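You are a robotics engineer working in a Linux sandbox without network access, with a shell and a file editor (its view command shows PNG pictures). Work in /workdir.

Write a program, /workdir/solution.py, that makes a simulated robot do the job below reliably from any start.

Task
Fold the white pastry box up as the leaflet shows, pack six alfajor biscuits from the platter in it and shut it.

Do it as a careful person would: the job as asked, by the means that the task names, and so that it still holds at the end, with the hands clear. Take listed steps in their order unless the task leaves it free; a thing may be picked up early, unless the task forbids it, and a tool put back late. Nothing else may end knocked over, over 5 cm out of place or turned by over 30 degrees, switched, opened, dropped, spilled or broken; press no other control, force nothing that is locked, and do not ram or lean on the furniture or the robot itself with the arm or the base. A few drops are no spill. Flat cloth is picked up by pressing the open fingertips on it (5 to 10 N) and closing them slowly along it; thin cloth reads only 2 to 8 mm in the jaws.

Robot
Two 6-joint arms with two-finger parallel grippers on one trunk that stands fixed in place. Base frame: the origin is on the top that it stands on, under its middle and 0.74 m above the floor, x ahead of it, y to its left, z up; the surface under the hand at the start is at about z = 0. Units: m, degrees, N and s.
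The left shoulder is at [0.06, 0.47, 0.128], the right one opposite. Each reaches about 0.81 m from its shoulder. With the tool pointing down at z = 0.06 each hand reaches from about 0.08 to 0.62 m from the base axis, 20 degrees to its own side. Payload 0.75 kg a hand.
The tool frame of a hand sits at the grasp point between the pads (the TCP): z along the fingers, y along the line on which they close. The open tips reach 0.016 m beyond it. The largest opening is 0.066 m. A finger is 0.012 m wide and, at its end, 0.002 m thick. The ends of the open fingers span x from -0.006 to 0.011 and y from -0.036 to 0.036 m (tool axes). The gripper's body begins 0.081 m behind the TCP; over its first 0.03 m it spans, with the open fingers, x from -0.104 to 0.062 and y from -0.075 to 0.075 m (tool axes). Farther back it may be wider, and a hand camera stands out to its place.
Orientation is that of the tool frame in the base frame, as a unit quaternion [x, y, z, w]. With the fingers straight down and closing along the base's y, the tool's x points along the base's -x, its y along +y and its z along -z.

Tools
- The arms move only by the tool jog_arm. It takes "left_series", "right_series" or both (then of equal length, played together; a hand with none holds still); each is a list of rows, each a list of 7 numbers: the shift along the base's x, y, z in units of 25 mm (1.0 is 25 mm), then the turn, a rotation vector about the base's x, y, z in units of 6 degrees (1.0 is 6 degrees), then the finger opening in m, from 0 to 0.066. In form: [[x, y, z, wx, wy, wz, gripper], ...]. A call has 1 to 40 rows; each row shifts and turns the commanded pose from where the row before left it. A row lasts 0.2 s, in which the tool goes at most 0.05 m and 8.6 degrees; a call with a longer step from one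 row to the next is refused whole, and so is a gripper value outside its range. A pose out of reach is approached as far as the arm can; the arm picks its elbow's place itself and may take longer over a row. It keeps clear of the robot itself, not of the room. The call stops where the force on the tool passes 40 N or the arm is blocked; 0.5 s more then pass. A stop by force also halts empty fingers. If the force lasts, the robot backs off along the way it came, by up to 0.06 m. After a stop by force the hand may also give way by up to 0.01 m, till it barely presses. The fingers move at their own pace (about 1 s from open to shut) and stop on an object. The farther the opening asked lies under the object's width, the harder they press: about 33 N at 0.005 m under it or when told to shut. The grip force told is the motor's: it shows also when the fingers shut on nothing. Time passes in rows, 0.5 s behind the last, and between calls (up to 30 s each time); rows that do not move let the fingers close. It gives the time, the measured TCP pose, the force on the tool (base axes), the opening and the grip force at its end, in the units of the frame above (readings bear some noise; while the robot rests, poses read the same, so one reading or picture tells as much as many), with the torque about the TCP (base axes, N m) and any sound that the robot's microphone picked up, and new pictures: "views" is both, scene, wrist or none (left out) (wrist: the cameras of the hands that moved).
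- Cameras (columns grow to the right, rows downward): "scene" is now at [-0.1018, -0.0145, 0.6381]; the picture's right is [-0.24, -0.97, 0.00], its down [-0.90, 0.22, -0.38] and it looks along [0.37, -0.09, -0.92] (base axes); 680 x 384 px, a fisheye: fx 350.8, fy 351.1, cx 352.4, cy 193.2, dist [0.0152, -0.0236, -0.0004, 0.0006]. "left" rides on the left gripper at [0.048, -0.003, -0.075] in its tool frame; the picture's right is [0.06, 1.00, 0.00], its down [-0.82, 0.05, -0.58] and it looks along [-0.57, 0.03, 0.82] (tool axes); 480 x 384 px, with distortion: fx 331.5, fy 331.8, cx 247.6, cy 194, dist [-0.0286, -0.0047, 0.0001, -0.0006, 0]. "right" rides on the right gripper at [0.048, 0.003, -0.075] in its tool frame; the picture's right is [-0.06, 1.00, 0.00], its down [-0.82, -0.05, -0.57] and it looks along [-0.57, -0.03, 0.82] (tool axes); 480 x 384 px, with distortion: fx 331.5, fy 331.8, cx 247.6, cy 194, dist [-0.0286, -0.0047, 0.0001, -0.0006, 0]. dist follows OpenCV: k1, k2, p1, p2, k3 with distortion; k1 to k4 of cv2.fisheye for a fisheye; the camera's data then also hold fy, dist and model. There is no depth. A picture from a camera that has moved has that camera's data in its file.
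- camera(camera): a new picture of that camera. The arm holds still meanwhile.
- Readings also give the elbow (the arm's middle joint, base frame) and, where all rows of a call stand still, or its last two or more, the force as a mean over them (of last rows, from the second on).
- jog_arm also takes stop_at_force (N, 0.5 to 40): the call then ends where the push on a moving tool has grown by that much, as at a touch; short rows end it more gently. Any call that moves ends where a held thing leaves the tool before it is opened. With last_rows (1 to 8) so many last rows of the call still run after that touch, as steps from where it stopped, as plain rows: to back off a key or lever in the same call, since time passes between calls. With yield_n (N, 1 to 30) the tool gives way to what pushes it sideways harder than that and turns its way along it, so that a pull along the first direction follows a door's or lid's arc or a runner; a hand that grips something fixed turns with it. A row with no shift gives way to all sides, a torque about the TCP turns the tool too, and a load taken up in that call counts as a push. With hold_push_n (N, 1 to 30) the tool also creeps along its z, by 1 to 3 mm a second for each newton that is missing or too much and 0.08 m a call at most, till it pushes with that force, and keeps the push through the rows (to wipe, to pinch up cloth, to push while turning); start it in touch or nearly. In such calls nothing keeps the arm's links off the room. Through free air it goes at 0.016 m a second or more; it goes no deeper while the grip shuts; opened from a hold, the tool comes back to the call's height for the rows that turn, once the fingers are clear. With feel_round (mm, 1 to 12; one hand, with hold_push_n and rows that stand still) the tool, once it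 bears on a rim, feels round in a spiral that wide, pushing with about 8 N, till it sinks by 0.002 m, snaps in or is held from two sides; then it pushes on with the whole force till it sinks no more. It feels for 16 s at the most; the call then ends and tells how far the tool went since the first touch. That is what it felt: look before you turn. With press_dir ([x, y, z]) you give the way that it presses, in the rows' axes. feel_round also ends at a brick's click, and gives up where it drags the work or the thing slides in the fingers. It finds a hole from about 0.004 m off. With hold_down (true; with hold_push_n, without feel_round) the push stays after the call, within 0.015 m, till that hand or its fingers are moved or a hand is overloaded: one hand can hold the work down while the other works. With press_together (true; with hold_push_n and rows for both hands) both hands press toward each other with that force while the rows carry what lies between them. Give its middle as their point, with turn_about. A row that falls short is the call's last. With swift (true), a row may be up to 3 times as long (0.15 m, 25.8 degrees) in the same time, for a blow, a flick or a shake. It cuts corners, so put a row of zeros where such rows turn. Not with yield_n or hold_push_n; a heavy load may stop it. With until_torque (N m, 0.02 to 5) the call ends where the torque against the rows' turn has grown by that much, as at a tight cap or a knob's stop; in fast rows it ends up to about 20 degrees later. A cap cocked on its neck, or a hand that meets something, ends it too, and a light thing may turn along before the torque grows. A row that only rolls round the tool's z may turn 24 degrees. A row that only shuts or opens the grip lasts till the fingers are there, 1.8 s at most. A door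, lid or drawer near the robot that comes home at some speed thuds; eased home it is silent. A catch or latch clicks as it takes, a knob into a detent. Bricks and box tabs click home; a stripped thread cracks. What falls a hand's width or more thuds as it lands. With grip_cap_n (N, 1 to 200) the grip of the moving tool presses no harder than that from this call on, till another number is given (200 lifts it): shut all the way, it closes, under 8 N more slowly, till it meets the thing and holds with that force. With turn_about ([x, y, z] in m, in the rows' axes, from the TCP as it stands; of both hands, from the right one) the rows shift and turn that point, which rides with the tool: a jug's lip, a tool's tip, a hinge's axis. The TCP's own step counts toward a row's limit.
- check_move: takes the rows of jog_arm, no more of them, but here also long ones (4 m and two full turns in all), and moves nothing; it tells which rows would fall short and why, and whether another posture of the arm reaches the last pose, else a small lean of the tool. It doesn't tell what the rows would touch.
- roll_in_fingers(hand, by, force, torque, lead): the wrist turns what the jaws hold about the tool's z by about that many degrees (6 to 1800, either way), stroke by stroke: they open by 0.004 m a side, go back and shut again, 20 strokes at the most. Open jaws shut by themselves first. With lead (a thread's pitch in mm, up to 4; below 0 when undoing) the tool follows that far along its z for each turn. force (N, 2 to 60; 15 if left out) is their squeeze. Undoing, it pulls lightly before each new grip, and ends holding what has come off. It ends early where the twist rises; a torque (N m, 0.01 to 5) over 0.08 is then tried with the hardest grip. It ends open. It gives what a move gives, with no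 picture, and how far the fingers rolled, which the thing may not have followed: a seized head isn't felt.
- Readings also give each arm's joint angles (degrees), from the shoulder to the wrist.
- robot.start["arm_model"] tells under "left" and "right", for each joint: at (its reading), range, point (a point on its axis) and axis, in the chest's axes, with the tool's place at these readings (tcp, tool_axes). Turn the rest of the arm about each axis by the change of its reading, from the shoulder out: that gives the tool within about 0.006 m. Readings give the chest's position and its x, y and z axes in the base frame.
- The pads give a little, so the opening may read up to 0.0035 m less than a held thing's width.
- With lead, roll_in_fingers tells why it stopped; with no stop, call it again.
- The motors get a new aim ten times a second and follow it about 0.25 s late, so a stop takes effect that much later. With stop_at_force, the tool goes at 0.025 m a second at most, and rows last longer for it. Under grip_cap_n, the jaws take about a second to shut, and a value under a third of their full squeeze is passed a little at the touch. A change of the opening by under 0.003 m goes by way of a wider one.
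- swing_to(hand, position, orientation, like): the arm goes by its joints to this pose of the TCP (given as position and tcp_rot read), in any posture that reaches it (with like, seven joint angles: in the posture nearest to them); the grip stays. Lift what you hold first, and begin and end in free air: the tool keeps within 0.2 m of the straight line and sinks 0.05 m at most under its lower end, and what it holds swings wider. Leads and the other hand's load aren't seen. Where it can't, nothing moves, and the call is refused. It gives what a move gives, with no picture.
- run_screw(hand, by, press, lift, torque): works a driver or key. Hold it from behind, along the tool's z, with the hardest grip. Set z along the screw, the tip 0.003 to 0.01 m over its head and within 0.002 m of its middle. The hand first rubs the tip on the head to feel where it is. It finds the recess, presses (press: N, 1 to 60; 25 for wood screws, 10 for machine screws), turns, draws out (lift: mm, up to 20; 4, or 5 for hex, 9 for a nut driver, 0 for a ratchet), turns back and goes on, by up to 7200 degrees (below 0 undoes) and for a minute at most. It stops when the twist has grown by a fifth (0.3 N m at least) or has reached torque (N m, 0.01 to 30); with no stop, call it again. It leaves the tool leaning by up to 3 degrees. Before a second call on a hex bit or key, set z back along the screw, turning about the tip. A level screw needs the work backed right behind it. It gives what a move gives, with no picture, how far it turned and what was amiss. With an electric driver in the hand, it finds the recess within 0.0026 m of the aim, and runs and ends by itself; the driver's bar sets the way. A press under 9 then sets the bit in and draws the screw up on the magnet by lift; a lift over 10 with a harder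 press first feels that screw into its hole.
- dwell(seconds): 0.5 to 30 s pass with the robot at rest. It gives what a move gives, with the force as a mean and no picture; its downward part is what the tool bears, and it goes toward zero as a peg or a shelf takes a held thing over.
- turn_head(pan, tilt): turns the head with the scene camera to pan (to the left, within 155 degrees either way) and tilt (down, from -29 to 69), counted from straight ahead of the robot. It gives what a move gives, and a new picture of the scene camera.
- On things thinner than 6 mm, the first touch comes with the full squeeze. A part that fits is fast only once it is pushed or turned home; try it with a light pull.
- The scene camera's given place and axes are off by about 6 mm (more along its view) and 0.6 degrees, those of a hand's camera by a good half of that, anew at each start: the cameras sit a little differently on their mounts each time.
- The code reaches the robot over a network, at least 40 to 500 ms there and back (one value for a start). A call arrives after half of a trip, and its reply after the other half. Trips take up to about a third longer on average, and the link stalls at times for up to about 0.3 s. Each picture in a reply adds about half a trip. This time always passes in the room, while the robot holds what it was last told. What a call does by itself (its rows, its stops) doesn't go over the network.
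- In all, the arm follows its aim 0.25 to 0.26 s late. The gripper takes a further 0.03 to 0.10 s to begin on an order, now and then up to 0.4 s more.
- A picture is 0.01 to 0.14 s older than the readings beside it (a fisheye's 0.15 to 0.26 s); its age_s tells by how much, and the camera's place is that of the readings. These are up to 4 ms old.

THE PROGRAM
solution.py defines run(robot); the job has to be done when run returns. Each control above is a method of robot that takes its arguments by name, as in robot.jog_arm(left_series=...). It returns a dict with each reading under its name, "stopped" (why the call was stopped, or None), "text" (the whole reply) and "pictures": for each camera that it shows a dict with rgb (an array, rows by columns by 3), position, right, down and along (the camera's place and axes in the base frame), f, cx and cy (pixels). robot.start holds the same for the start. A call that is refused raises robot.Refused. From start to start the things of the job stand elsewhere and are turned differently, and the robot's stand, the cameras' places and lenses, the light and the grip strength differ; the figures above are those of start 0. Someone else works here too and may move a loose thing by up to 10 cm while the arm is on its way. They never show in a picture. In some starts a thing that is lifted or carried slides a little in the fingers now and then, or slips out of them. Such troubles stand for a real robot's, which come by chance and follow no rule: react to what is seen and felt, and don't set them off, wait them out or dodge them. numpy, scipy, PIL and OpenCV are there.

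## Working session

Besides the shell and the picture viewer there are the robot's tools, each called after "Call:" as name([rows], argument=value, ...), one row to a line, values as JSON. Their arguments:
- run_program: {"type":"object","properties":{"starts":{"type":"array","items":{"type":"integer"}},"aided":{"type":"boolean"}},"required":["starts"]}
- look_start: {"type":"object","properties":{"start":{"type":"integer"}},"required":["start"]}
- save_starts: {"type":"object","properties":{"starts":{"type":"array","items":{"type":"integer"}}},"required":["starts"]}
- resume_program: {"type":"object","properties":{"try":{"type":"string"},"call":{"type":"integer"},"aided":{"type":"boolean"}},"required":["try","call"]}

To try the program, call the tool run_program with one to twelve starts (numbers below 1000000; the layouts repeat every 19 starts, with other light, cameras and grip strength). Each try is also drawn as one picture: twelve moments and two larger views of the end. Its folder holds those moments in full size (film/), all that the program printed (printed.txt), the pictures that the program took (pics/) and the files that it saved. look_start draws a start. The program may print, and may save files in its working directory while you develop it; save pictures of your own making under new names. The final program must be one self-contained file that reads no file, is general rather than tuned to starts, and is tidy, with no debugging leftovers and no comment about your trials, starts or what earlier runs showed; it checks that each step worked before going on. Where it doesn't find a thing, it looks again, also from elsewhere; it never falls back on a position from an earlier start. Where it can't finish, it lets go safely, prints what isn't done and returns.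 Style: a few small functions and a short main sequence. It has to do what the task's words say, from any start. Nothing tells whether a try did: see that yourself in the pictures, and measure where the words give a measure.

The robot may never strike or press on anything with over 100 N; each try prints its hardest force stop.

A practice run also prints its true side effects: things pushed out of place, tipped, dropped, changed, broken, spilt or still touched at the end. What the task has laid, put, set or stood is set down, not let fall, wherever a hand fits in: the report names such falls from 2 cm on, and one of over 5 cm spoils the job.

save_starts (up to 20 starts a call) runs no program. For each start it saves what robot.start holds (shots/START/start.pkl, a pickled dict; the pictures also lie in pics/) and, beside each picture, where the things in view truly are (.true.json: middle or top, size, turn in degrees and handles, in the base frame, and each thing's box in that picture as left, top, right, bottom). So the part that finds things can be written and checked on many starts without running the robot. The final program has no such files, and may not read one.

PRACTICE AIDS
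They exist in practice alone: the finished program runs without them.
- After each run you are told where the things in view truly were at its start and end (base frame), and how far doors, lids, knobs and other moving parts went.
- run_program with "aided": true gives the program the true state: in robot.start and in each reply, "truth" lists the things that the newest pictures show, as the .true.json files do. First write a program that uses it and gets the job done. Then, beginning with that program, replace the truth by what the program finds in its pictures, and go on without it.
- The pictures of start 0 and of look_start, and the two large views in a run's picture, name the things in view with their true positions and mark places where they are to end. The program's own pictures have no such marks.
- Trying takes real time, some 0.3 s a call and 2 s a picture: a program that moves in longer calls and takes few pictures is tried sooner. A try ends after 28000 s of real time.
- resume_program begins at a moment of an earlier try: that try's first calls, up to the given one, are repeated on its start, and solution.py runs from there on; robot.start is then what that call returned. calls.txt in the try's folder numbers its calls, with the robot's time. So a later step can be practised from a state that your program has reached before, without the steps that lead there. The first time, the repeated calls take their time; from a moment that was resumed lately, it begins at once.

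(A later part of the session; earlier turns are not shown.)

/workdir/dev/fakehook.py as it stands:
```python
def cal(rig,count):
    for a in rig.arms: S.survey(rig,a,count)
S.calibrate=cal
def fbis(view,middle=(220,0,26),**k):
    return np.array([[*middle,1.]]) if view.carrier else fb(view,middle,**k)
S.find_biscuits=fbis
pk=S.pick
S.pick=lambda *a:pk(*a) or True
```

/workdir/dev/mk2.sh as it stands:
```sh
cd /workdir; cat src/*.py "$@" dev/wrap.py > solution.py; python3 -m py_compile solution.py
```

```bash
cd /workdir; sed -i 's/^TRAY_PLACE=.*/TRAY_PLACE=np.array([224,-140,180.]); WING_PLACE=np.array([185,-22,180.]); LID_PLACE=np.array([235,-22,187.])/' dev/x2.py; bash dev/mk2.sh dev/x2.py; python3 dev/fake2.py 13 18 0 17 8 3 > /tmp/f.txt; grep -E "==|drag|survey|park" /tmp/f.txt | cut -c1-130 | head -50; tail -2 /tmp/log.txt | cut -c1-200
```

```text
== start 13 time 657 calls 294
   !! F reach 17@0/19   << 1 t4 begin>park F(280 280 150) e(-0.5 0.9 -6.2) f(1 -4 2) g4
   !! K base -7@12/17   << 15 t32 >cal>survey>look_at>over K(186 -360 166) e(-0.5 -1.3 
   !! K base -1@0/21   << 17 t37 >cal>survey>look_at>over K(104 -265 144) e(1.3 3.7 4.
   !! K base 13@1/23   << 19 t43 cal>cal>survey>park K(280 -370 150) e(3.1 0.8 3.5) f(
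   !! K base -26@18/19   << 22 t53 bring_box>drag F(229 -63 3) e(5.4 6.6 -1.0) f(0 -1 0)
   !! K base 8@0/20   << 24 t60 bring_box>park F(280 280 150) e(-0.0 2.3 5.6) f(0 -1 
   !! K base -23@10/11   << 34 t86 bring_box>drag F(250 1 3) e(6.4 7.1 -1.0) f(0 -1 0) g
   !! K base -7@12/17   << 59 t137 >cal>survey>look_at>over K(186 -360 166) e(-0.5 -1.3
   !! K base -1@0/21   << 61 t142 >cal>survey>look_at>over K(104 -265 144) e(1.3 3.7 4
   !! K base 2@2/11   << 63 t145 >cal>survey>look_at>over K(207 -350 55) e(-0.9 -0.7 
   !! K base -18@17/21   << 91 t209 bring_box>drag F(186 -134 13) e(-1.4 2.9 -11.0) f(0 
   !! K base -23@1/4   << 92 t210 bring_box>drag F(186 -134 3) e(-3.2 13.7 -1.0) f(0 -
   !! K base -16@0/10   << 93 t213 bring_box>drag F(224 -134 3) e(-17.5 8.6 -1.0) f(0 -
   !! hands 5@0/18   << 179 t422 park F(280 280 150) e(-0.0 2.3 5.6) f(0 -1 0) g40 K
   !! K base 3@17/20   << 181 t427 bring_box>drag F(224 -134 13) e(-1.6 2.7 -11.0) f(0
   !! K base -1@1/4   << 182 t428 bring_box>drag F(224 -134 3) e(-4.0 13.3 -1.0) f(0 
   !! K base -2@1/17   << 183 t432 bring_box>drag F(185 -16 3) e(11.4 3.0 1.4) f(0 -1 
== start 18 time 642 calls 288
   !! F jump -23@0/20, F reach 14@0/20   << 1 t5 begin>park F(280 280 150) e(-0.5 0.8 -6.2) f(1 -2 -0) g
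   !! K base -7@12/17   << 15 t33 >cal>survey>look_at>over K(186 -360 166) e(-0.5 -1.3 
   !! K base -1@0/21   << 17 t38 >cal>survey>look_at>over K(104 -265 144) e(1.3 3.7 4.
   !! K base 13@1/23   << 19 t43 cal>cal>survey>park K(280 -370 150) e(3.1 0.8 3.5) f(
   !! K base 12@19/20   << 22 t54 bring_box>drag F(224 -56 3) e(8.7 8.7 -1.0) f(0 0 0) 
   !! K base -13@17/18   << 28 t71 bring_box>drag F(299 -50 3) e(4.1 6.8 -1.0) f(0 0 0) 
   !! K base -7@12/17   << 53 t122 >cal>survey>look_at>over K(186 -360 166) e(-0.5 -1.3
   !! K base -1@0/21   << 55 t127 >cal>survey>look_at>over K(104 -265 144) e(1.3 3.7 4
   !! K base 2@2/11   << 57 t130 >cal>survey>look_at>over K(207 -350 55) e(-0.9 -0.7 
   !! K base -9@17/21   << 85 t194 bring_box>drag F(186 -134 13) e(-1.4 2.9 -11.0) f(0 
   !! K base -13@1/4   << 86 t195 bring_box>drag F(186 -134 3) e(-3.2 13.7 -1.0) f(0 0
   !! K base -6@0/10   << 87 t198 bring_box>drag F(224 -134 3) e(13.3 12.3 -1.0) f(0 0
   !! hands 5@0/18   << 173 t407 park F(280 280 150) e(-0.0 2.2 5.6) f(0 0 0) g40 K(
   !! K base 1@17/20   << 175 t412 bring_box>drag F(224 -134 13) e(-1.6 2.7 -11.0) f(0
   !! K base -3@1/4   << 176 t414 bring_box>drag F(224 -134 3) e(-4.1 13.3 -1.0) f(0 
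   !! K base -4@1/17   << 177 t418 bring_box>drag F(185 -16 3) e(-9.7 0.7 -0.7) f(0 0 
== start 0 time 724 calls 329
   !! K base -7@12/17   << 13 t31 >cal>survey>look_at>over K(186 -360 166) e(-1.7 -2.4 
   !! K base -1@0/21   << 15 t36 >cal>survey>look_at>over K(104 -265 144) e(0.0 2.9 0.
   !! K base 13@1/23   << 17 t41 cal>cal>survey>park K(280 -370 150) e(1.8 -0.4 -1.1) 
   !! K base 6@4/15   << 20 t51 bring_box>drag F(176 4 3) e(-11.4 6.7 -1.0) f(0 1 -1)
   !! K base 3@17/18   << 24 t62 bring_box>drag F(258 -3 13) e(-3.2 3.0 -11.0) f(0 1 -
   !! K base -1@1/4   << 25 t63 bring_box>drag F(258 -3 3) e(-7.5 12.2 -1.0) f(0 1 -1
   !! K base -1@0/16   << 26 t67 bring_box>drag F(140 8 3) e(-10.1 5.3 -1.0) f(0 1 -1)
   !! K base -7@12/17   << 51 t119 >cal>survey>look_at>over K(186 -360 166) e(-1.7 -2.4
   !! K base -1@0/21   << 53 t124 >cal>survey>look_at>over K(104 -265 144) e(0.0 2.9 0
   !! K base 2@2/11   << 55 t127 >cal>survey>look_at>over K(207 -350 55) e(-2.1 -1.4 
   !! K base -18@17/21   << 83 t191 bring_box>drag F(186 -134 13) e(-2.8 3.5 -11.0) f(0 
   !! K base -22@1/4   << 84 t192 bring_box>drag F(186 -134 3) e(-4.6 14.2 -1.0) f(0 1
   !! K base -15@0/10   << 85 t195 bring_box>drag F(224 -134 3) e(-18.9 9.2 -1.0) f(0 1
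   !! hands 5@0/18   << 171 t404 park F(280 280 150) e(-1.6 3.0 2.2) f(0 1 -1) g40 K
321 t706 park F(280 280 150) e(0.4 -0.8 6.3) f(-1 0 -0) g40 K(280 -370 150) e(-2.3 -2.3 1.1) f(0 3 2) g40   | 
322    box (235 -26 188) moved (0.0 0.0 0.0) err (0.0 0.0 0.0) share 0.03
```

```bash
cd /workdir; ls; ls src dev; wc -l src/*.py dev/*.py; cat dev/mk2.sh
```

```text
__pycache__
dev
pics
runs
shots
solution.py
src
start0
view
dev:
C6.pkl
X6.pkl
box.py
chk.py
core.py
core_old.py
dyn.py
dyn2.py
dyn3.py
e1.py
e10.py
e11.py
e12.py
e13.py
e2.py
e3.py
e4.py
e5.py
e6.py
e7.py
e8.py
e9.py
fake.py
fake2.py
fakehook.py
fing.py
fit0.py
fit1.py
geo.py
kin.py
lib.py
lib0.py
logwrap.py
mk.sh
mk2.sh
ops.py
ops2.py
ops2_v1.py
ops_v1.py
room.py
sheet.py
show.sh
stiff.py
wrap.py
x1.py
x2.py
x3.py

src:
a_arm.py
b_box.py
c_see.py
d_rig.py
e_prep.py
f_fold.py
g_lid.py
h_pack.py
   193 src/a_arm.py
   139 src/b_box.py
   233 src/c_see.py
   118 src/d_rig.py
   142 src/e_prep.py
   157 src/f_fold.py
   114 src/g_lid.py
    35 src/h_pack.py
    37 dev/box.py
    46 dev/chk.py
    97 dev/core.py
    91 dev/core_old.py
    13 dev/dyn.py
    40 dev/dyn2.py
    25 dev/dyn3.py
    29 dev/e1.py
     9 dev/e10.py
     7 dev/e11.py
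    11 dev/e12.py
     7 dev/e13.py
    45 dev/e2.py
    38 dev/e3.py
    34 dev/e4.py
    38 dev/e5.py
    19 dev/e6.py
     7 dev/e7.py
     6 dev/e8.py
     6 dev/e9.py
    28 dev/fake.py
    33 dev/fake2.py
     8 dev/fakehook.py
    38 dev/fing.py
    64 dev/fit0.py
    47 dev/fit1.py
    31 dev/geo.py
    25 dev/kin.py
    19 dev/lib.py
    29 dev/lib0.py
    23 dev/logwrap.py
   148 dev/ops.py
    68 dev/ops2.py
    68 dev/ops2_v1.py
   148 dev/ops_v1.py
    30 dev/room.py
    18 dev/sheet.py
    20 dev/stiff.py
   115 dev/wrap.py
    30 dev/x1.py
    37 dev/x2.py
    13 dev/x3.py
  2776 total
cd /workdir; cat src/*.py "$@" dev/wrap.py > solution.py; python3 -m py_compile solution.py
```

```bash
cd /workdir; cat src/a_arm.py src/b_box.py
```

```text
"""Fold the pastry box, pack six alfajores in it and shut it.

Lengths are in mm and card angles in degrees. The work is planned in a frame with the platter on the
robot's left; with the platter on the right, all readings and commands are mirrored.
"""
from collections import namedtuple
from copy import copy
from itertools import permutations

import cv2
import numpy as np
from scipy.ndimage import map_coordinates
from scipy.spatial.transform import Rotation

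UP = np.array([0, 0, 1.])


class Trouble(Exception):
    """A step did not go as planned."""


# ---------------------------------------------------------------- geometry

def sin(degrees):
    return np.sin(np.radians(degrees))


def cos(degrees):
    return np.cos(np.radians(degrees))


def heading(degrees):
    return np.array([cos(degrees), sin(degrees)])


def wrap(degrees):
    return (degrees + 180) % 360 - 180


def size(v):
    return np.linalg.norm(v, axis=-1)


def unit(v):
    return np.asarray(v) / size(v)[..., None]


def turn(vector):
    return cv2.Rodrigues(np.array(vector, float))[0]


def rotvec(matrix):
    return Rotation.from_matrix(matrix).as_rotvec()


def yawed(degrees):
    return turn(np.radians(degrees) * UP)


# ---------------------------------------------------------------- arms

JOINT_AXES = np.eye(3)[[2, 1, 1, 0, 1, 0]]
LINKS = np.array([[0, 0, 0], [59.55, 0, 300], [300, 0, 0], [0, 0, 0], [0, 0, 0], [200, 0, 0]])
TOOL_AXES = np.array([[0, 0, 1.], [0, 1, 0], [-1, 0, 0]])
FINGERTIP = np.array([4, 0, 16.])                    # between the ends of the fingers, in the tool frame
GIVE = np.radians([.32, .21, .15, .42, .45, .8])     # of each joint under 1 N m

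# Fingertip place, tool axes, opening, force to exert, and the least number of rows to get there.
Aim = namedtuple('Aim', 'place axes opening force rows', defaults=(None, None, None, (0, 0, 0), 1))


def chain(side, joints):
    """The TCP, the tool axes, and a point on and the direction of each joint axis."""
    place, axes, points, directions = np.array([60, 470. * side, 128]), np.eye(3), [], []
    for angle, axis, link in zip(joints, JOINT_AXES, LINKS):
        points.append(place)
        directions.append(axes @ axis)
        axes = axes @ turn(angle * axis)
        place = place + axes @ link
    return place, axes @ TOOL_AXES, np.array(points), np.array(directions)


def joints_for(side, tcp, axes):
    """The joint angles, elbow up, for a pose of the TCP."""
    x, y, z = tcp - 200 * axes[:, 2] - [60, 470 * side, 128]
    upper, bend, span = size(LINKS[1]), np.arctan2(59.55, 300), size([x, y, z])
    if span > upper + 304:
        raise Trouble('the place is out of reach')
    span = min(span, upper + 299.9)
    waist = np.arctan2(y, x)
    shoulder = np.arctan2(np.hypot(x, y), z) - np.arccos((upper**2 + span**2 - 300**2) / (2 * upper * span)) - bend
    elbow = np.pi / 2 - np.arccos((upper**2 + 300**2 - span**2) / (600 * upper)) + bend
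    w = turn([0, -shoulder - elbow, 0]) @ turn(-waist * UP) @ axes @ TOOL_AXES.T
    return np.array([waist, shoulder, elbow, np.arctan2(w[1, 0], -w[2, 0]),
                     np.arccos(np.clip(w[0, 0], -1, 1)), np.arctan2(w[0, 1], w[0, 2])])


def sag_and_friction(tcp, axes, points, directions):
    """How far each joint sags under the arm's weight, and how far it trails by friction."""
    torque = np.zeros(6)
    for centre, mass, joints in ((.35 * points[1] + .65 * points[2], .8, 2),
                                 (.47 * points[2] + .53 * points[3], .65, 3),
                                 (tcp + axes @ [-12, 0, -125], .9, 6)):
        torque[:joints] += (directions * np.cross(centre - points, -9.81e-3 * mass * UP)).sum(1)[:joints]
    return (np.radians(torque * [0, .148, .1, 0, 0, 0]),
            np.radians([.15, .544, .327, .124, .207, .11] + abs(torque) * [0, .076, .022, 0, 0, 0]))


class Arm:
    """Turns aims for the fingertips into rows that allow for sag, friction and the joints' zero errors."""

    def __init__(self, side, mirror, reply):
        self.side, self.mirror = side, mirror
        self.name = 'left' if side * mirror[1, 1] > 0 else 'right'
        self.zero = np.zeros(6)      # error of each joint reading
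        self.mount = np.zeros(6)     # shift and turn of the hand camera
        self.read(reply)
        self.opening = min(66., max(0., self.width))
        self.anchor()

    def read(self, reply):
        axes = self.mirror @ Rotation.from_quat(reply[self.name + '_tcp_rot']).as_matrix() @ self.mirror
        self.reading = joints_for(self.side, self.mirror @ reply[self.name + '_position'] * 1000, axes)
        self.width = reply[self.name + '_grip_width'] * 1000

    def anchor(self):
        """Plan on from where the arm is, as the robot does after a stop."""
        self.joints, self.sent = self.reading + self.zero, chain(self.side, self.reading)[:2]
        self.trail, self.load, self.bias, self.force = np.zeros(6), np.zeros(6), np.zeros(6), np.zeros(3)

    def rezero(self):
        """Plan on from where the arm is, after its zero errors have been estimated anew."""
        self.joints = self.reading + self.zero

    def planned(self):
        tcp, axes = chain(self.side, self.joints)[:2]
        return tcp + axes @ FINGERTIP, axes

    def measured(self):
        tcp, axes = chain(self.side, self.reading + self.zero)[:2]
        return tcp + axes @ FINGERTIP, axes

    def learn(self):
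        """After a move through free air, take what it missed by into account for the next ones."""
        (aim, aim_axes), (place, axes) = self.planned(), self.measured()
        if size(place - aim) < 9:
            tcp, _, points, directions = chain(self.side, self.joints)
            miss = self.reading + self.zero - self.joints
            self.bias += .7 * miss @ np.hstack([np.cross(directions, tcp - points), directions])
        else:
            self.sent = (self.sent[0] + place - aim - (axes - aim_axes) @ FINGERTIP, axes @ aim_axes.T @ self.sent[1])

    def path(self, *aims, step=25, swing=5.5):
        """Straight lines through the aims, in steps of at most so many mm and degrees."""
        last, path = Aim(*self.planned(), self.opening, self.force), []
        for aim in aims:
            aim = Aim(*[np.asarray(old if new is None else new, float) for old, new in zip(last, aim)])
            rotation = rotvec(aim.axes @ last.axes.T)
            rows = np.ceil(max(aim.rows, size(aim.place - last.place) / step, np.degrees(size(rotation)) / swing,
                               size(aim.force - last.force) / 8))
            for t in np.arange(1, rows + 1) / rows:
                path.append(Aim(last.place + t * (aim.place - last.place), turn(t * rotation) @ last.axes,
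                                last.opening + t * (aim.opening - last.opening),
                                last.force + t * (aim.force - last.force)))
            last = aim
        return path

    def row(self, aim):
        """The row of jog_arm that leads to the next point of a path."""
        joints = joints_for(self.side, aim.place - aim.axes @ FINGERTIP, aim.axes)
        links = chain(self.side, joints)
        sag, friction = sag_and_friction(*links)
        load = GIVE * (np.cross(links[3], aim.place - links[2]) @ aim.force) / 1000
        self.trail = np.clip(self.trail - 8 * (joints + load - self.joints - self.load), -friction, friction)
        self.joints, self.load, self.opening, self.force = joints, load, aim.opening, aim.force
        tcp, axes = chain(self.side, joints - self.zero - self.trail - sag + load)[:2]
        tcp, axes = tcp - self.bias[:3], turn(-self.bias[3:]) @ axes
        shift, rotation = tcp - self.sent[0], np.degrees(rotvec(axes @ self.sent[1].T))
        self.sent = tcp, axes
        return np.r_[self.mirror @ shift / 25, self.mirror[1, 1] * self.mirror @ rotation / 6,
                     np.clip(aim.opening / 1000, 0, .066)]

    def bulk(self):
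        """Spheres (x, y, z, radius) that cover the arm, for telling what it hides."""
        tcp, axes, points, _ = chain(self.side, self.reading + self.zero)
        links = [[*a + t * (b - a), 50] for a, b in zip(points[1:3], points[2:4]) for t in np.linspace(0, 1, 7)]
        gap = self.width / 2
        hand = [(0, 0, -200, 50), (0, 0, -150, 50), (-70, 0, -108, 48), (35, 0, -90, 38), (0, 55, -96, 42),
                (0, -55, -96, 42)] + [(5, s * (gap + r / 2), z, r) for s in (-1, 1)
                                      for z, r in ((10, 12), (-8, 16), (-30, 22), (-60, 30))]
        return links + [[*tcp + axes @ ball[:3], ball[3]] for ball in hand] + [[*points[0, :2], 10, 105]]


# ---------------------------------------------------------------- the box

def both_halves(*points):
    return [(-points[0][0], points[0][1]), *points, *[(-x, y) for x, y in points[:0:-1]]]


def cut_blank():
    """Parent and outline of each panel of the flat blank (x to its right, y toward the lid), hinge first."""
    panels = {
        'floor': (None, both_halves((89, -66.5), (89, 66.8))),
        'front wall': ('floor', both_halves((90.5, -66.5), (90.5, -116.5))),
        'wall top': ('front wall', both_halves((86.4, -116.5), (86.4, -123.4))),
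        'inner wall': ('wall top', both_halves((86.4, -123.4), (83.5, -169.5), (67.5, -169.5), (65.5, -172.4),
                                               (32.5, -172.4), (30.5, -169.5))),
        'back wall': ('floor', both_halves((89.3, 66.8), (89.3, 116.8))),
        'lid': ('back wall', both_halves((85.2, 116.8), (85.2, 239.3))),
        'flap': ('lid', both_halves((80.6, 239.3), (68.5, 281.3)))}
    for name, sign in (('far', -1), ('near', 1)):
        for part, parent, outline in (
                ('side', 'floor', [(89, -63.2), (89, 63.2), (139.4, 63.2), (139.4, -63.2)]),
                ('front ear', name + ' side', [(92.4, -63.2), (137.4, -63.2), (137.4, -102), (127.3, -121.3), (92.4, -121.3)]),
                ('back ear', name + ' side', [(92.4, 63.2), (137.4, 63.2), (137.4, 102), (127.3, 122), (92.4, 122)]),
                ('wing', 'lid', [(85, 235.1), (85, 123.8), (100.9, 131.5), (114.9, 148.6), (126.7, 171.2), (126.7, 218.6)])):
            panels[f'{name} {part}'] = parent, [(sign * x, y) for x, y in outline]
    return {name: (parent, np.array(outline, float)) for name, (parent, outline) in panels.items()}


PANELS = cut_blank()
CARD = 3             # thickness
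MAP_SCALE, MAP_MIDDLE = 2, 600


def draw_blank():
    image = np.full((2 * MAP_MIDDLE, 2 * MAP_MIDDLE), 255, np.uint8)
    for index, (_, outline) in enumerate(PANELS.values()):
        cv2.fillPoly(image, [np.round(outline * MAP_SCALE + MAP_MIDDLE).astype(np.int32)], index)
    return image


BLANK_MAP = draw_blank()


def panel_at(points):
    """Index of the panel at each point of the flat blank, 255 off the blank."""
    cells = np.clip(np.round(points[..., :2] * MAP_SCALE + MAP_MIDDLE), 0, 2 * MAP_MIDDLE - 1).astype(int)
    return BLANK_MAP[cells[..., 1], cells[..., 0]]


def rim_points():
    """Panel index, place and outward direction of points spread along the rims of all panels."""
    rows = []
    for index, (_, outline) in enumerate(PANELS.values()):
        ends = np.roll(outline, -1, 0)
        sense = np.sign((outline[:, 0] * ends[:, 1] - outline[:, 1] * ends[:, 0]).sum())
        for a, b in zip(outline, ends):
            count, (dx, dy) = int(size(b - a) / 4.5), sense * unit(b - a)
            rows += [[index, *a + (b - a) * (i + .5) / count, 0, dy, -dx, 0] for i in range(count)]
    rows = np.array(rows)
    return rows[:, 0].astype(int), rows[:, 1:4], rows[:, 4:]


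RIM_PANEL, RIM_PLACE, RIM_OUT = rim_points()
RIM_IS_CUT = panel_at(RIM_PLACE + RIM_OUT) == 255


def flat_hinge(name):
    """The middle of a panel's hinge and the way from there into the panel, on the flat blank."""
    outline = PANELS[name][1]
    middle, (dx, dy) = outline[:2].mean(0), unit(outline[1] - outline[0])
    return np.array([*middle, CARD / 2]), np.array([dy, -dx, 0]) * np.sign((outline[2] - middle) @ [dy, -dx])


HINGES = {name: flat_hinge(name) for name in PANELS}


class Box:
    """Where the box lies and how far each of its creases is folded."""

    def __init__(self, pose):
        self.pose = np.array(pose, float)      # x, y, yaw
        self.angle = dict.fromkeys(PANELS, 0.)

    @property
    def axes(self):
        return yawed(self.pose[2])

    def at(self, *point):
        return np.array([*self.pose[:2], 0]) + self.axes @ np.hstack(point)

    def tool(self, toward, lean, closing, camera):
        """Tool axes: leaning so as to point toward a direction of the box, closing along another,
        with the hand camera looking toward a third."""
        z = unit([*toward, 0]) * sin(lean) - UP * cos(lean)
        y = unit([*closing, 0] - z * (z[:2] @ closing))
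        y *= -np.sign(np.cross(y, z)[:2] @ camera)
        return self.axes @ np.column_stack([np.cross(y, z), y, z])

    def frames(self):
        """For each panel, the turn and shift that take points of the flat blank to their present place."""
        frames = {'floor': (self.axes, self.at(0, 0, 0))}
        for name, (parent, _) in list(PANELS.items())[1:]:
            (axes, shift), (middle, out) = frames[parent], HINGES[name]
            fold = turn(np.radians(self.angle[name]) * np.array([out[1], -out[0], 0]))
            frames[name] = axes @ fold, shift + axes @ (middle - fold @ middle)
        return frames

    def hinge(self, name, along=0):
        """A point on a panel's hinge, and the outward and upward directions of the unfolded panel."""
        (axes, shift), (middle, out) = self.frames()[PANELS[name][0]], HINGES[name]
        return shift + axes @ (middle + along * abs(np.cross(out, UP))), axes @ out, axes[:, 2]

    def rims(self):
        """The rim points in the base frame, midway through the card, and each one's panel axes."""
        axes, shifts = (np.array(part)[RIM_PANEL] for part in zip(*self.frames().values()))
        return shifts + np.einsum('nij,nj->ni', axes, RIM_PLACE + CARD / 2 * UP), axes

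    def first_hit(self, eye, points, skip=None):
        """How far along the line from the eye (0) to each point (1) it first meets card."""
        nearest = np.full(len(points), np.inf)
        for index, (axes, shift) in enumerate(self.frames().values()):
            start, rays = (eye - shift) @ axes, (points - eye) @ axes
            t = (CARD / 2 - start[2]) / (rays[:, 2] + 1e-9)
            hit = (t > 0) & (panel_at(start + t[:, None] * rays) == index) & (skip != index)
            nearest[hit] = np.minimum(nearest, t)[hit]
        return nearest

    def edges(self, eye):
        """The rim points that show as an edge from the eye, a step outward from each, and their panels."""
        points, axes = self.rims()
        rays, out, face = unit(points - eye), np.einsum('nij,nj->ni', axes, RIM_OUT), axes[:, :, 2]
        points = points - CARD / 2 * face * np.sign((face * rays).sum(1))[:, None]
        across = unit(np.cross(np.cross(face, out), rays))
        across *= np.sign((across * out).sum(1))[:, None]
        against_table = np.isinf(self.first_hit(eye, points + 4 * across))
        shows_cut = RIM_IS_CUT & ((out * rays).sum(1) < -.45)
        shown = (against_table | shows_cut) & (self.first_hit(eye, points, RIM_PANEL) > .992)
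        return points[shown], across[shown], RIM_PANEL[shown]
```

```bash
cd /workdir; cat src/c_see.py src/d_rig.py
```

```text
# ---------------------------------------------------------------- seeing

POLE = [[-.16 * z, 0, z, 46 if z == 0 else 30] for z in range(0, 500, 25)]
HAND_CAMERA, HAND_CAMERA_AXIS = np.array([48, 0, -75.]), np.array([-.574, 0, .818])     # in the tool frame
FINGER_AREAS = [[(0, 145), (152, 96), (178, 160), (95, 384), (0, 384)],
                [(480, 150), (370, 96), (338, 160), (430, 384), (480, 384)]]


class View:
    """A picture with its camera. The correction (shift and turn) is shared by all pictures of a camera."""

    def __init__(self, picture, mirror, correction, arms, carrier=None):
        self.lens, self.correction, self.carrier = picture, correction, carrier
        self.eye = mirror @ picture['position'] * 1000
        self.axes = mirror @ np.column_stack([picture['right'], picture['down'], picture['along']])
        self.rgb = cv2.GaussianBlur(picture['rgb'].astype(np.float32), (0, 0), .6) + 4
        self.blue = self.rgb[..., 2]
        self.open = np.ones(self.blue.shape, np.float32)
        self.screens = np.array(POLE + [ball for arm in arms if arm is not carrier for ball in arm.bulk()])
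        if carrier:
            self.reading = carrier.reading
            tcp, axes = chain(carrier.side, self.reading)[:2]
            self.eye, self.axes = (self.eye - tcp) @ axes, axes.T @ self.axes
            cv2.fillPoly(self.open, np.int32(FINGER_AREAS), 0)

    def on_mount(self):
        return self.eye + self.correction[:3], turn(self.correction[3:]) @ self.axes

    def camera(self):
        """Place and axes of the camera in the base frame."""
        eye, axes = self.on_mount()
        if not self.carrier:
            return eye, axes
        tcp, tool = chain(self.carrier.side, self.reading + self.carrier.zero)[:2]
        return tcp + tool @ eye, tool @ axes

    def pixels(self, points, camera=None):
        eye, axes = camera or self.camera()
        x, y, z = np.moveaxis((points - eye) @ axes, -1, 0)
        lens, k = self.lens, self.lens['dist']
        radius = np.hypot(x, y) + 1e-9
        if lens['model'] == 'fisheye':
            angle = np.arctan2(radius, z)
            scale = angle * np.polyval([*k[3::-1], 1], angle**2) / radius
            x, y = x * scale, y * scale
        else:
            z = np.maximum(z, radius / 2)
            x, y, square = x / z, y / z, (radius / z)**2
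            scale = np.polyval([k[4], k[1], k[0], 1], square) + 2 * (k[2] * y + k[3] * x)
            x, y = x * scale + k[3] * square, y * scale + k[2] * square
        return np.stack([lens['f'] * x + lens['cx'], lens['fy'] * y + lens['cy']], -1)

    def shows(self, points):
        """Which points are in the picture and not behind the robot."""
        eye = self.camera()[0]
        rays, shown = unit(points - eye), sample(self.open, self.pixels(points), 'constant') > .99
        for *centre, radius in self.screens:
            along = rays @ (centre - eye)
            shown &= (along < 0) | (size(centre - eye)**2 - along**2 > radius**2)
        return shown

    def contrast(self, points, across, camera=None):
        """How much brighter it is one step before the points than one step beyond them, all told."""
        inner, outer = (sample(self.blue, self.pixels(points + s * across, camera)) for s in (-1, 1))
        return np.clip(np.log(inner / outer), -.5, .5).sum(-1)

    def drops(self, points, across, reach, camera=None):
        """The fall in brightness across the edge at each point, in steps from -reach to reach pixels."""
        pixels = self.pixels(points, camera)
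        normals = unit(self.pixels(points + .2 * across, camera) - pixels)
        steps = np.arange(-reach - .75, reach + .76, .25)
        profile = sample(self.blue, pixels[:, None] + steps[:, None] * normals[:, None])
        inner, outer = profile[:, :-6], profile[:, 6:]
        level = cv2.blur(profile, (17, 1))[:, 3:-3]
        return (inner - outer) / np.maximum(level, .3 * np.median(profile)), steps[3:-3], pixels, normals

    def match(self, points, across, reach, camera=None):
        """Which points have an edge within reach, where in the picture, and its normal."""
        drops, steps, pixels, normals = self.drops(points, across, reach, camera)
        best = (drops * (1 - .4 * (steps / reach)**2)).argmax(1)
        rows = np.arange(len(points))
        for _ in range(3):
            near = np.clip(best[:, None] + [-1, 0, 1], 0, len(steps) - 1)
            best = near[rows, drops[rows[:, None], near].argmax(1)]
        found = (drops[rows, best] > .1) & (abs(steps[best]) < reach)
        return found, (pixels + steps[best, None] * normals)[found], normals[found]

    def from_above(self, middle, half, cell):
        """A level square of points around the middle, the picture laid on them, and which are in sight."""
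        steps = np.arange(-half, half + cell, cell)
        points = np.stack(np.meshgrid(steps, steps, 0, indexing='ij'), -1)[:, :, 0] + middle
        pixels = self.pixels(points).astype(np.float32)
        top = cv2.remap(self.rgb, pixels, None, cv2.INTER_LINEAR, borderMode=cv2.BORDER_REPLICATE)
        return points, top, self.shows(points)


def sample(image, pixels, mode='nearest'):
    return map_coordinates(image, [pixels[..., 1], pixels[..., 0]], order=1, mode=mode)


def visible_edges(box, view):
    points, across, panels = box.edges(view.camera()[0])
    shown = view.shows(points) & view.shows(points + 6 * across)
    return points[shown], across[shown], panels[shown]


def edge_misses(box, view, reach):
    """Pairs the box's rims with edges in the picture; gives a function for their distances in pixels."""
    points, across, _ = visible_edges(box, view)
    if not len(points):
        return lambda: np.zeros(0)
    found, pixels, normals = view.match(points, across, reach)
    local = (points[found] - box.at(0, 0, 0)) @ box.axes
    return lambda: ((view.pixels(local @ box.axes.T + box.at(0, 0, 0)) - pixels) * normals).sum(1)


def finger_rims():
    """Points on the outlines of the open fingers in the tool frame, and the way from each into the finger."""
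    rows = []
    for s in (-1, 1):
        for start, way, out, steps in (((6.9, 33 * s, 17), (-1, 0, 0), (0, -s, 1), (2, 3.4, 4.8, 6.2, 7.6)),
                                       ((6.9, 35.5 * s, 17), (.235, .306 * s, -1), (1, 0, 1), (2, 4, 6, 9, 12, 15)),
                                       ((-2.7, 33 * s, 17), (-.337, .087 * s, -1), (0, -s, 0), (2, 5, 8, 12, 16, 20))):
            normal = unit(np.cross(way, start - HAND_CAMERA))
            rows += [[*start + t * np.array(way), *-normal * np.sign(normal @ out)] for t in steps]
    return np.hsplit(np.array(rows), 2)


FINGER_RIMS, INTO_FINGERS = finger_rims()


def finger_misses(view, reach, weight=1):
    """As edge_misses, for the fingers in a hand camera's picture."""
    found, pixels, normals = view.match(FINGER_RIMS, INTO_FINGERS, reach, view.on_mount())
    return lambda: np.tile(((view.pixels(FINGER_RIMS[found], view.on_mount()) - pixels) * normals).sum(1), weight)


def seek(array, spread, score):
    """Adjusts an array in place by a narrowing random search for the best score(width of the search)."""
    random = np.random.default_rng(0)
    for width in (1.3, .7, .4, .2, .1):
        trials, scores = [array.copy(), *random.normal(array, spread * width, (300, len(array)))], []
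        for array[:] in trials:
            scores.append(score(width))
        array[:] = trials[np.argmax(scores)]


def solve(unknowns, misses, scale):
    """Adjusts arrays in place so that the misses vanish; unknowns lists (array, expected value, its spread)."""
    def residuals():
        return np.concatenate([miss() for miss in misses])
    cells = [(array, i) for array, _, _ in unknowns for i in range(len(array))]
    spread = np.concatenate([spread for _, _, spread in unknowns])
    start, columns = residuals(), []
    for (array, i), nudge in zip(cells, spread * 1e-4):
        array[i] += nudge
        columns.append((residuals() - start) * 1e4)
        array[i] -= nudge
    slope, step = np.array(columns).T, np.zeros(len(cells))
    off = np.concatenate([array - expected for array, expected, _ in unknowns]) / spread
    for _ in range(4):
        weights = .4 / scale / (1 + ((start + slope @ step) / scale)**2)
        step = -np.linalg.solve(slope.T * weights @ slope + np.eye(len(cells)), slope.T * weights @ start + off)
    for (array, i), change in zip(cells, step * spread):
        array[i] += change


def edge_share(box, view, reach=2):
    """The share of the box's edges that the picture shows where they should be."""
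    return (abs(edge_misses(box, view, reach)()) < reach / 2).sum() / max(40, len(visible_edges(box, view)[0]))


def track(box, view, reaches=(5, 3, 2, 2)):
    """Fits the box's pose to the picture. Gives the share of its edges that then agree."""
    for reach in reaches:
        solve([(box.pose, box.pose.copy(), [10, 10, 4])], [edge_misses(box, view, reach)], reach / 3)
    return edge_share(box, view)


def gauge(box, view, name, angles):
    """Sets a panel to the angle that best explains the edges in the picture, and gives that angle."""
    scores = []
    for box.angle[name] in angles:
        points, across, _ = visible_edges(box, view)
        scores.append((np.clip(view.drops(points, across, 1)[0].max(1), 0, .4) - .13).sum())
    box.angle[name] = float(angles[np.argmax(scores)])
    return box.angle[name]


def search(box, view):
    """Puts the box where its silhouette best covers pale card and leaves wood around it."""
    cell, margin = 4, 85
    grid, top, shown = view.from_above([220, 0, 0], 560, cell)
    tint = np.log(top[..., 0] / top[..., 2])
    table = shown & (abs(grid[..., 0] - 170) < 190) & (abs(grid[..., 1]) < 380)
    wood = np.percentile(tint[table], 75)
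    bright = np.clip(top[..., 2] / np.median(top[table & (abs(tint - wood) < .1), 2]), 0, 1)
    pale = np.clip((wood - .24 - tint) / .12, -1, 1)
    evidence = np.float32(np.where(pale > 0, pale * (2 * bright - 1), pale) * shown)
    eye, best = view.camera()[0], (-np.inf, None)
    evidence = cv2.copyMakeBorder(evidence, *[margin] * 4, cv2.BORDER_CONSTANT)
    for yaw in range(0, 360, 3):
        box.pose[2] = yaw
        mask = np.zeros((2 * margin + 1, 2 * margin + 1), np.uint8)
        for (axes, shift), (_, outline) in zip(box.frames().values(), PANELS.values()):
            rays = shift + outline @ axes[:, :2].T - eye
            shadow = (eye - rays * eye[2] / rays[:, 2:])[:, :2] - box.pose[:2]
            cv2.fillPoly(mask, [np.round(shadow[:, ::-1] / cell + margin).astype(np.int32)], 1)
        border = cv2.dilate(mask, np.ones((9, 9))) - mask
        scores = cv2.matchTemplate(evidence, np.float32(mask / mask.sum() - border / border.sum()), cv2.TM_CCORR)
        if scores.max() > best[0]:
            best = scores.max(), [*grid.reshape(-1, 3)[scores.argmax(), :2], yaw]
    box.pose[:] = best[1]
    return best[0]


def find_biscuits(view, middle=(220, 0, 26), half=400, cell=1.5):
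    """Biscuit tops at the middle's height: rows of x, y, z and how clear a circle each is, the clearest first."""
    grid, top, shown = view.from_above(middle, half, cell)
    along_x, along_y = np.gradient(cv2.GaussianBlur(np.log(top[..., 2]), (0, 0), 1 / cell), cell)
    slope = along_x + 1j * along_y
    field = slope**2 / (abs(slope)**2 + .035**2) * shown
    steps = np.arange(-int(26 / cell), int(26 / cell) + 1) * cell
    offsets = steps[:, None] + 1j * steps
    ring = np.exp(-(abs(offsets) - 20)**2 / 3)
    ring = ring / ring.sum() * np.exp(2j * np.angle(offsets))
    score = cv2.filter2D(field.real, -1, ring.real) + cv2.filter2D(field.imag, -1, ring.imag)
    peaks = (score == cv2.dilate(score, np.ones(ring.shape))) & (score > .2)
    weight = np.maximum(score, 0)**6
    centres = cv2.blur(grid * weight[..., None], (3, 3))[peaks] / cv2.blur(weight, (3, 3))[peaks, None]
    return np.column_stack([centres, score[peaks]])[np.argsort(-score[peaks])]


# ---------------------------------------------------------------- the robot at the box

class Rig:
    """The two arms, the cameras and what is known of the box.

    The front hand is on the platter's side, where the box's front will be; the back hand is on the lid's side.
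    """

    def __init__(self, robot, reply, flip=1):
        self.robot, self.reply, self.mirror = robot, reply, np.diag([1., flip, 1.])
        self.front, self.back = self.arms = Arm(1, self.mirror, reply), Arm(-1, self.mirror, reply)
        self.head = np.zeros(6)      # shift and turn of the scene camera
        self.box = Box([200, 0, 0])
        self.scene = None            # the latest view of the scene camera
        self.heard = ''

    def other(self, arm):
        return self.back if arm is self.front else self.front

    def play(self, paths, free=False, **options):
        """Takes the arms along their paths together. Free paths touch nothing."""
        count = max(map(len, paths.values()))
        full = [paths.get(arm) or arm.path(Aim(force=arm.force)) for arm in self.arms]
        done = slips = 0
        while done < count:
            rows, sources = [], []
            while done < count and len(rows) < 36:
                row = np.array([arm.row(path[min(done, len(path) - 1)]) for arm, path in zip(self.arms, full)])
                parts = int(max(size(row[:, :3]).max() / 1.95, size(row[:, 3:6]).max() / 1.4)) + 1
                row[:, :6] /= parts
                rows, sources, done = rows + [row] * parts, sources + [done] * parts, done + 1
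            series = {arm.name + '_series': np.array(rows)[:, i].tolist() for i, arm in enumerate(self.arms)}
            self.reply = self.robot.jog_arm(**series, **options)
            self.heard += str(self.reply.get('heard', ''))
            stop = self.reply['stopped'] or ' '.join(key for key in self.reply if 'reach' in key)
            for arm in self.arms:
                arm.read(self.reply)
                if stop:
                    arm.sent = chain(arm.side, arm.reading)[:2]
            if 'left the tool' in stop and slips < 3:
                done, slips = sources[int(stop.split()[3]) - 1], slips + 1
            elif stop:
                for arm in self.arms:
                    arm.anchor()
                raise Trouble(stop)
        for arm in paths if free else ():
            arm.learn()

    def go(self, arm, *aims, step=25, swing=5.5, **options):
        self.play({arm: arm.path(*aims, step=step, swing=swing)}, **options)

    def together(self, aims, step=25, swing=5.5, **options):
        self.play({arm: arm.path(*aims[arm], step=step, swing=swing) for arm in aims}, **options)

    def travel(self, arm, place, axes, opening, height=72):
        """Aims that lead up to a clear height, over to the place and down to it."""
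        start, start_axes = arm.planned()
        ends = np.array([[*p[:2], max(height, p[2])] for p in (start, place)])
        first, last = (joints_for(arm.side, p - a @ FINGERTIP, a) for p, a in zip(ends, (start_axes, axes)))
        count = int(max(size(ends[1] - ends[0]) / 32, np.degrees(size(rotvec(axes @ start_axes.T))) / 7,
                        np.degrees(abs(last - first).max()) / 7.5)) + 1
        across = [Aim(ends[0] + t * (ends[1] - ends[0]), chain(arm.side, first + t * (last - first))[1], opening)
                  for t in np.arange(1, count + 1) / count]
        rise = [Aim(start + 6 * UP, rows=2), Aim(ends[0])] if start[2] < height - 6 else []
        return [*[Aim(rows=2)] * int(arm.force.any()), *rise, *across, Aim(place, rows=4)]

    def over(self, arm, place, axes, opening, height=72):
        self.go(arm, *self.travel(arm, place, axes, opening, height), step=35, swing=8, free=True)

    def lift(self, *arms, height=72):
        self.together({arm: [*[Aim(rows=2)] * int(arm.force.any()),
                             Aim(np.maximum(arm.planned()[0], [-np.inf, -np.inf, height]))] for arm in arms}, free=True)

    def park(self, *arms):
        """Takes hands out of each other's way and out of the scene camera's view of the box."""
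        aims = {}
        for arm in arms:
            axes = np.array([[0, -1., 0], [-1, 0, 0], [0, 0, -1]]) * [arm.side, arm.side, 1] * [-1, -1, 1]
            place = np.array([280, 280 if arm is self.front else -370, 150.])
            aims[arm] = self.travel(arm, place, axes, 40, max(72, arm.planned()[0][2]))
        self.together(aims, step=35, swing=8, free=True)

    def view(self, arm=None):
        """A new picture of the scene camera, or of an arm's hand camera."""
        name = arm.name if arm else 'scene'
        picture = self.robot.camera(camera=name)['pictures'][name]
        return View(picture, self.mirror, arm.mount if arm else self.head, self.arms, arm)

    def find_box(self):
        """Brings the box's pose up to date, searching the whole table if it isn't where it was."""
        for attempt in range(3):
            self.scene, known = self.view(), self.box.pose.copy()
            if track(self.box, self.scene) > .5:
                return
            self.box.pose[:] = known
            search(self.box, self.scene)
            if track(self.box, self.scene, (6, 4, 3, 2, 2)) > .45 - .1 * attempt:
                return
            self.box.pose[:] = known
            self.park(*self.arms)
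        raise Trouble('the box is not to be seen')

    def attempt(self, action, *arguments):
        """Does an action as far as it goes, takes both hands away and looks at the box."""
        try:
            action(self, *arguments)
        except Trouble as trouble:
            print(f'{action.__name__}: {trouble}')
        self.lift(*self.arms)
        self.park(*self.arms)
        self.find_box()

    def look_at(self, arm, point, distance, axes):
        """A picture of a point from the hand camera, with the fingers open."""
        self.over(arm, point + axes @ (FINGERTIP - HAND_CAMERA - distance * HAND_CAMERA_AXIS), axes, 66, height=62)
        return self.view(arm)
```

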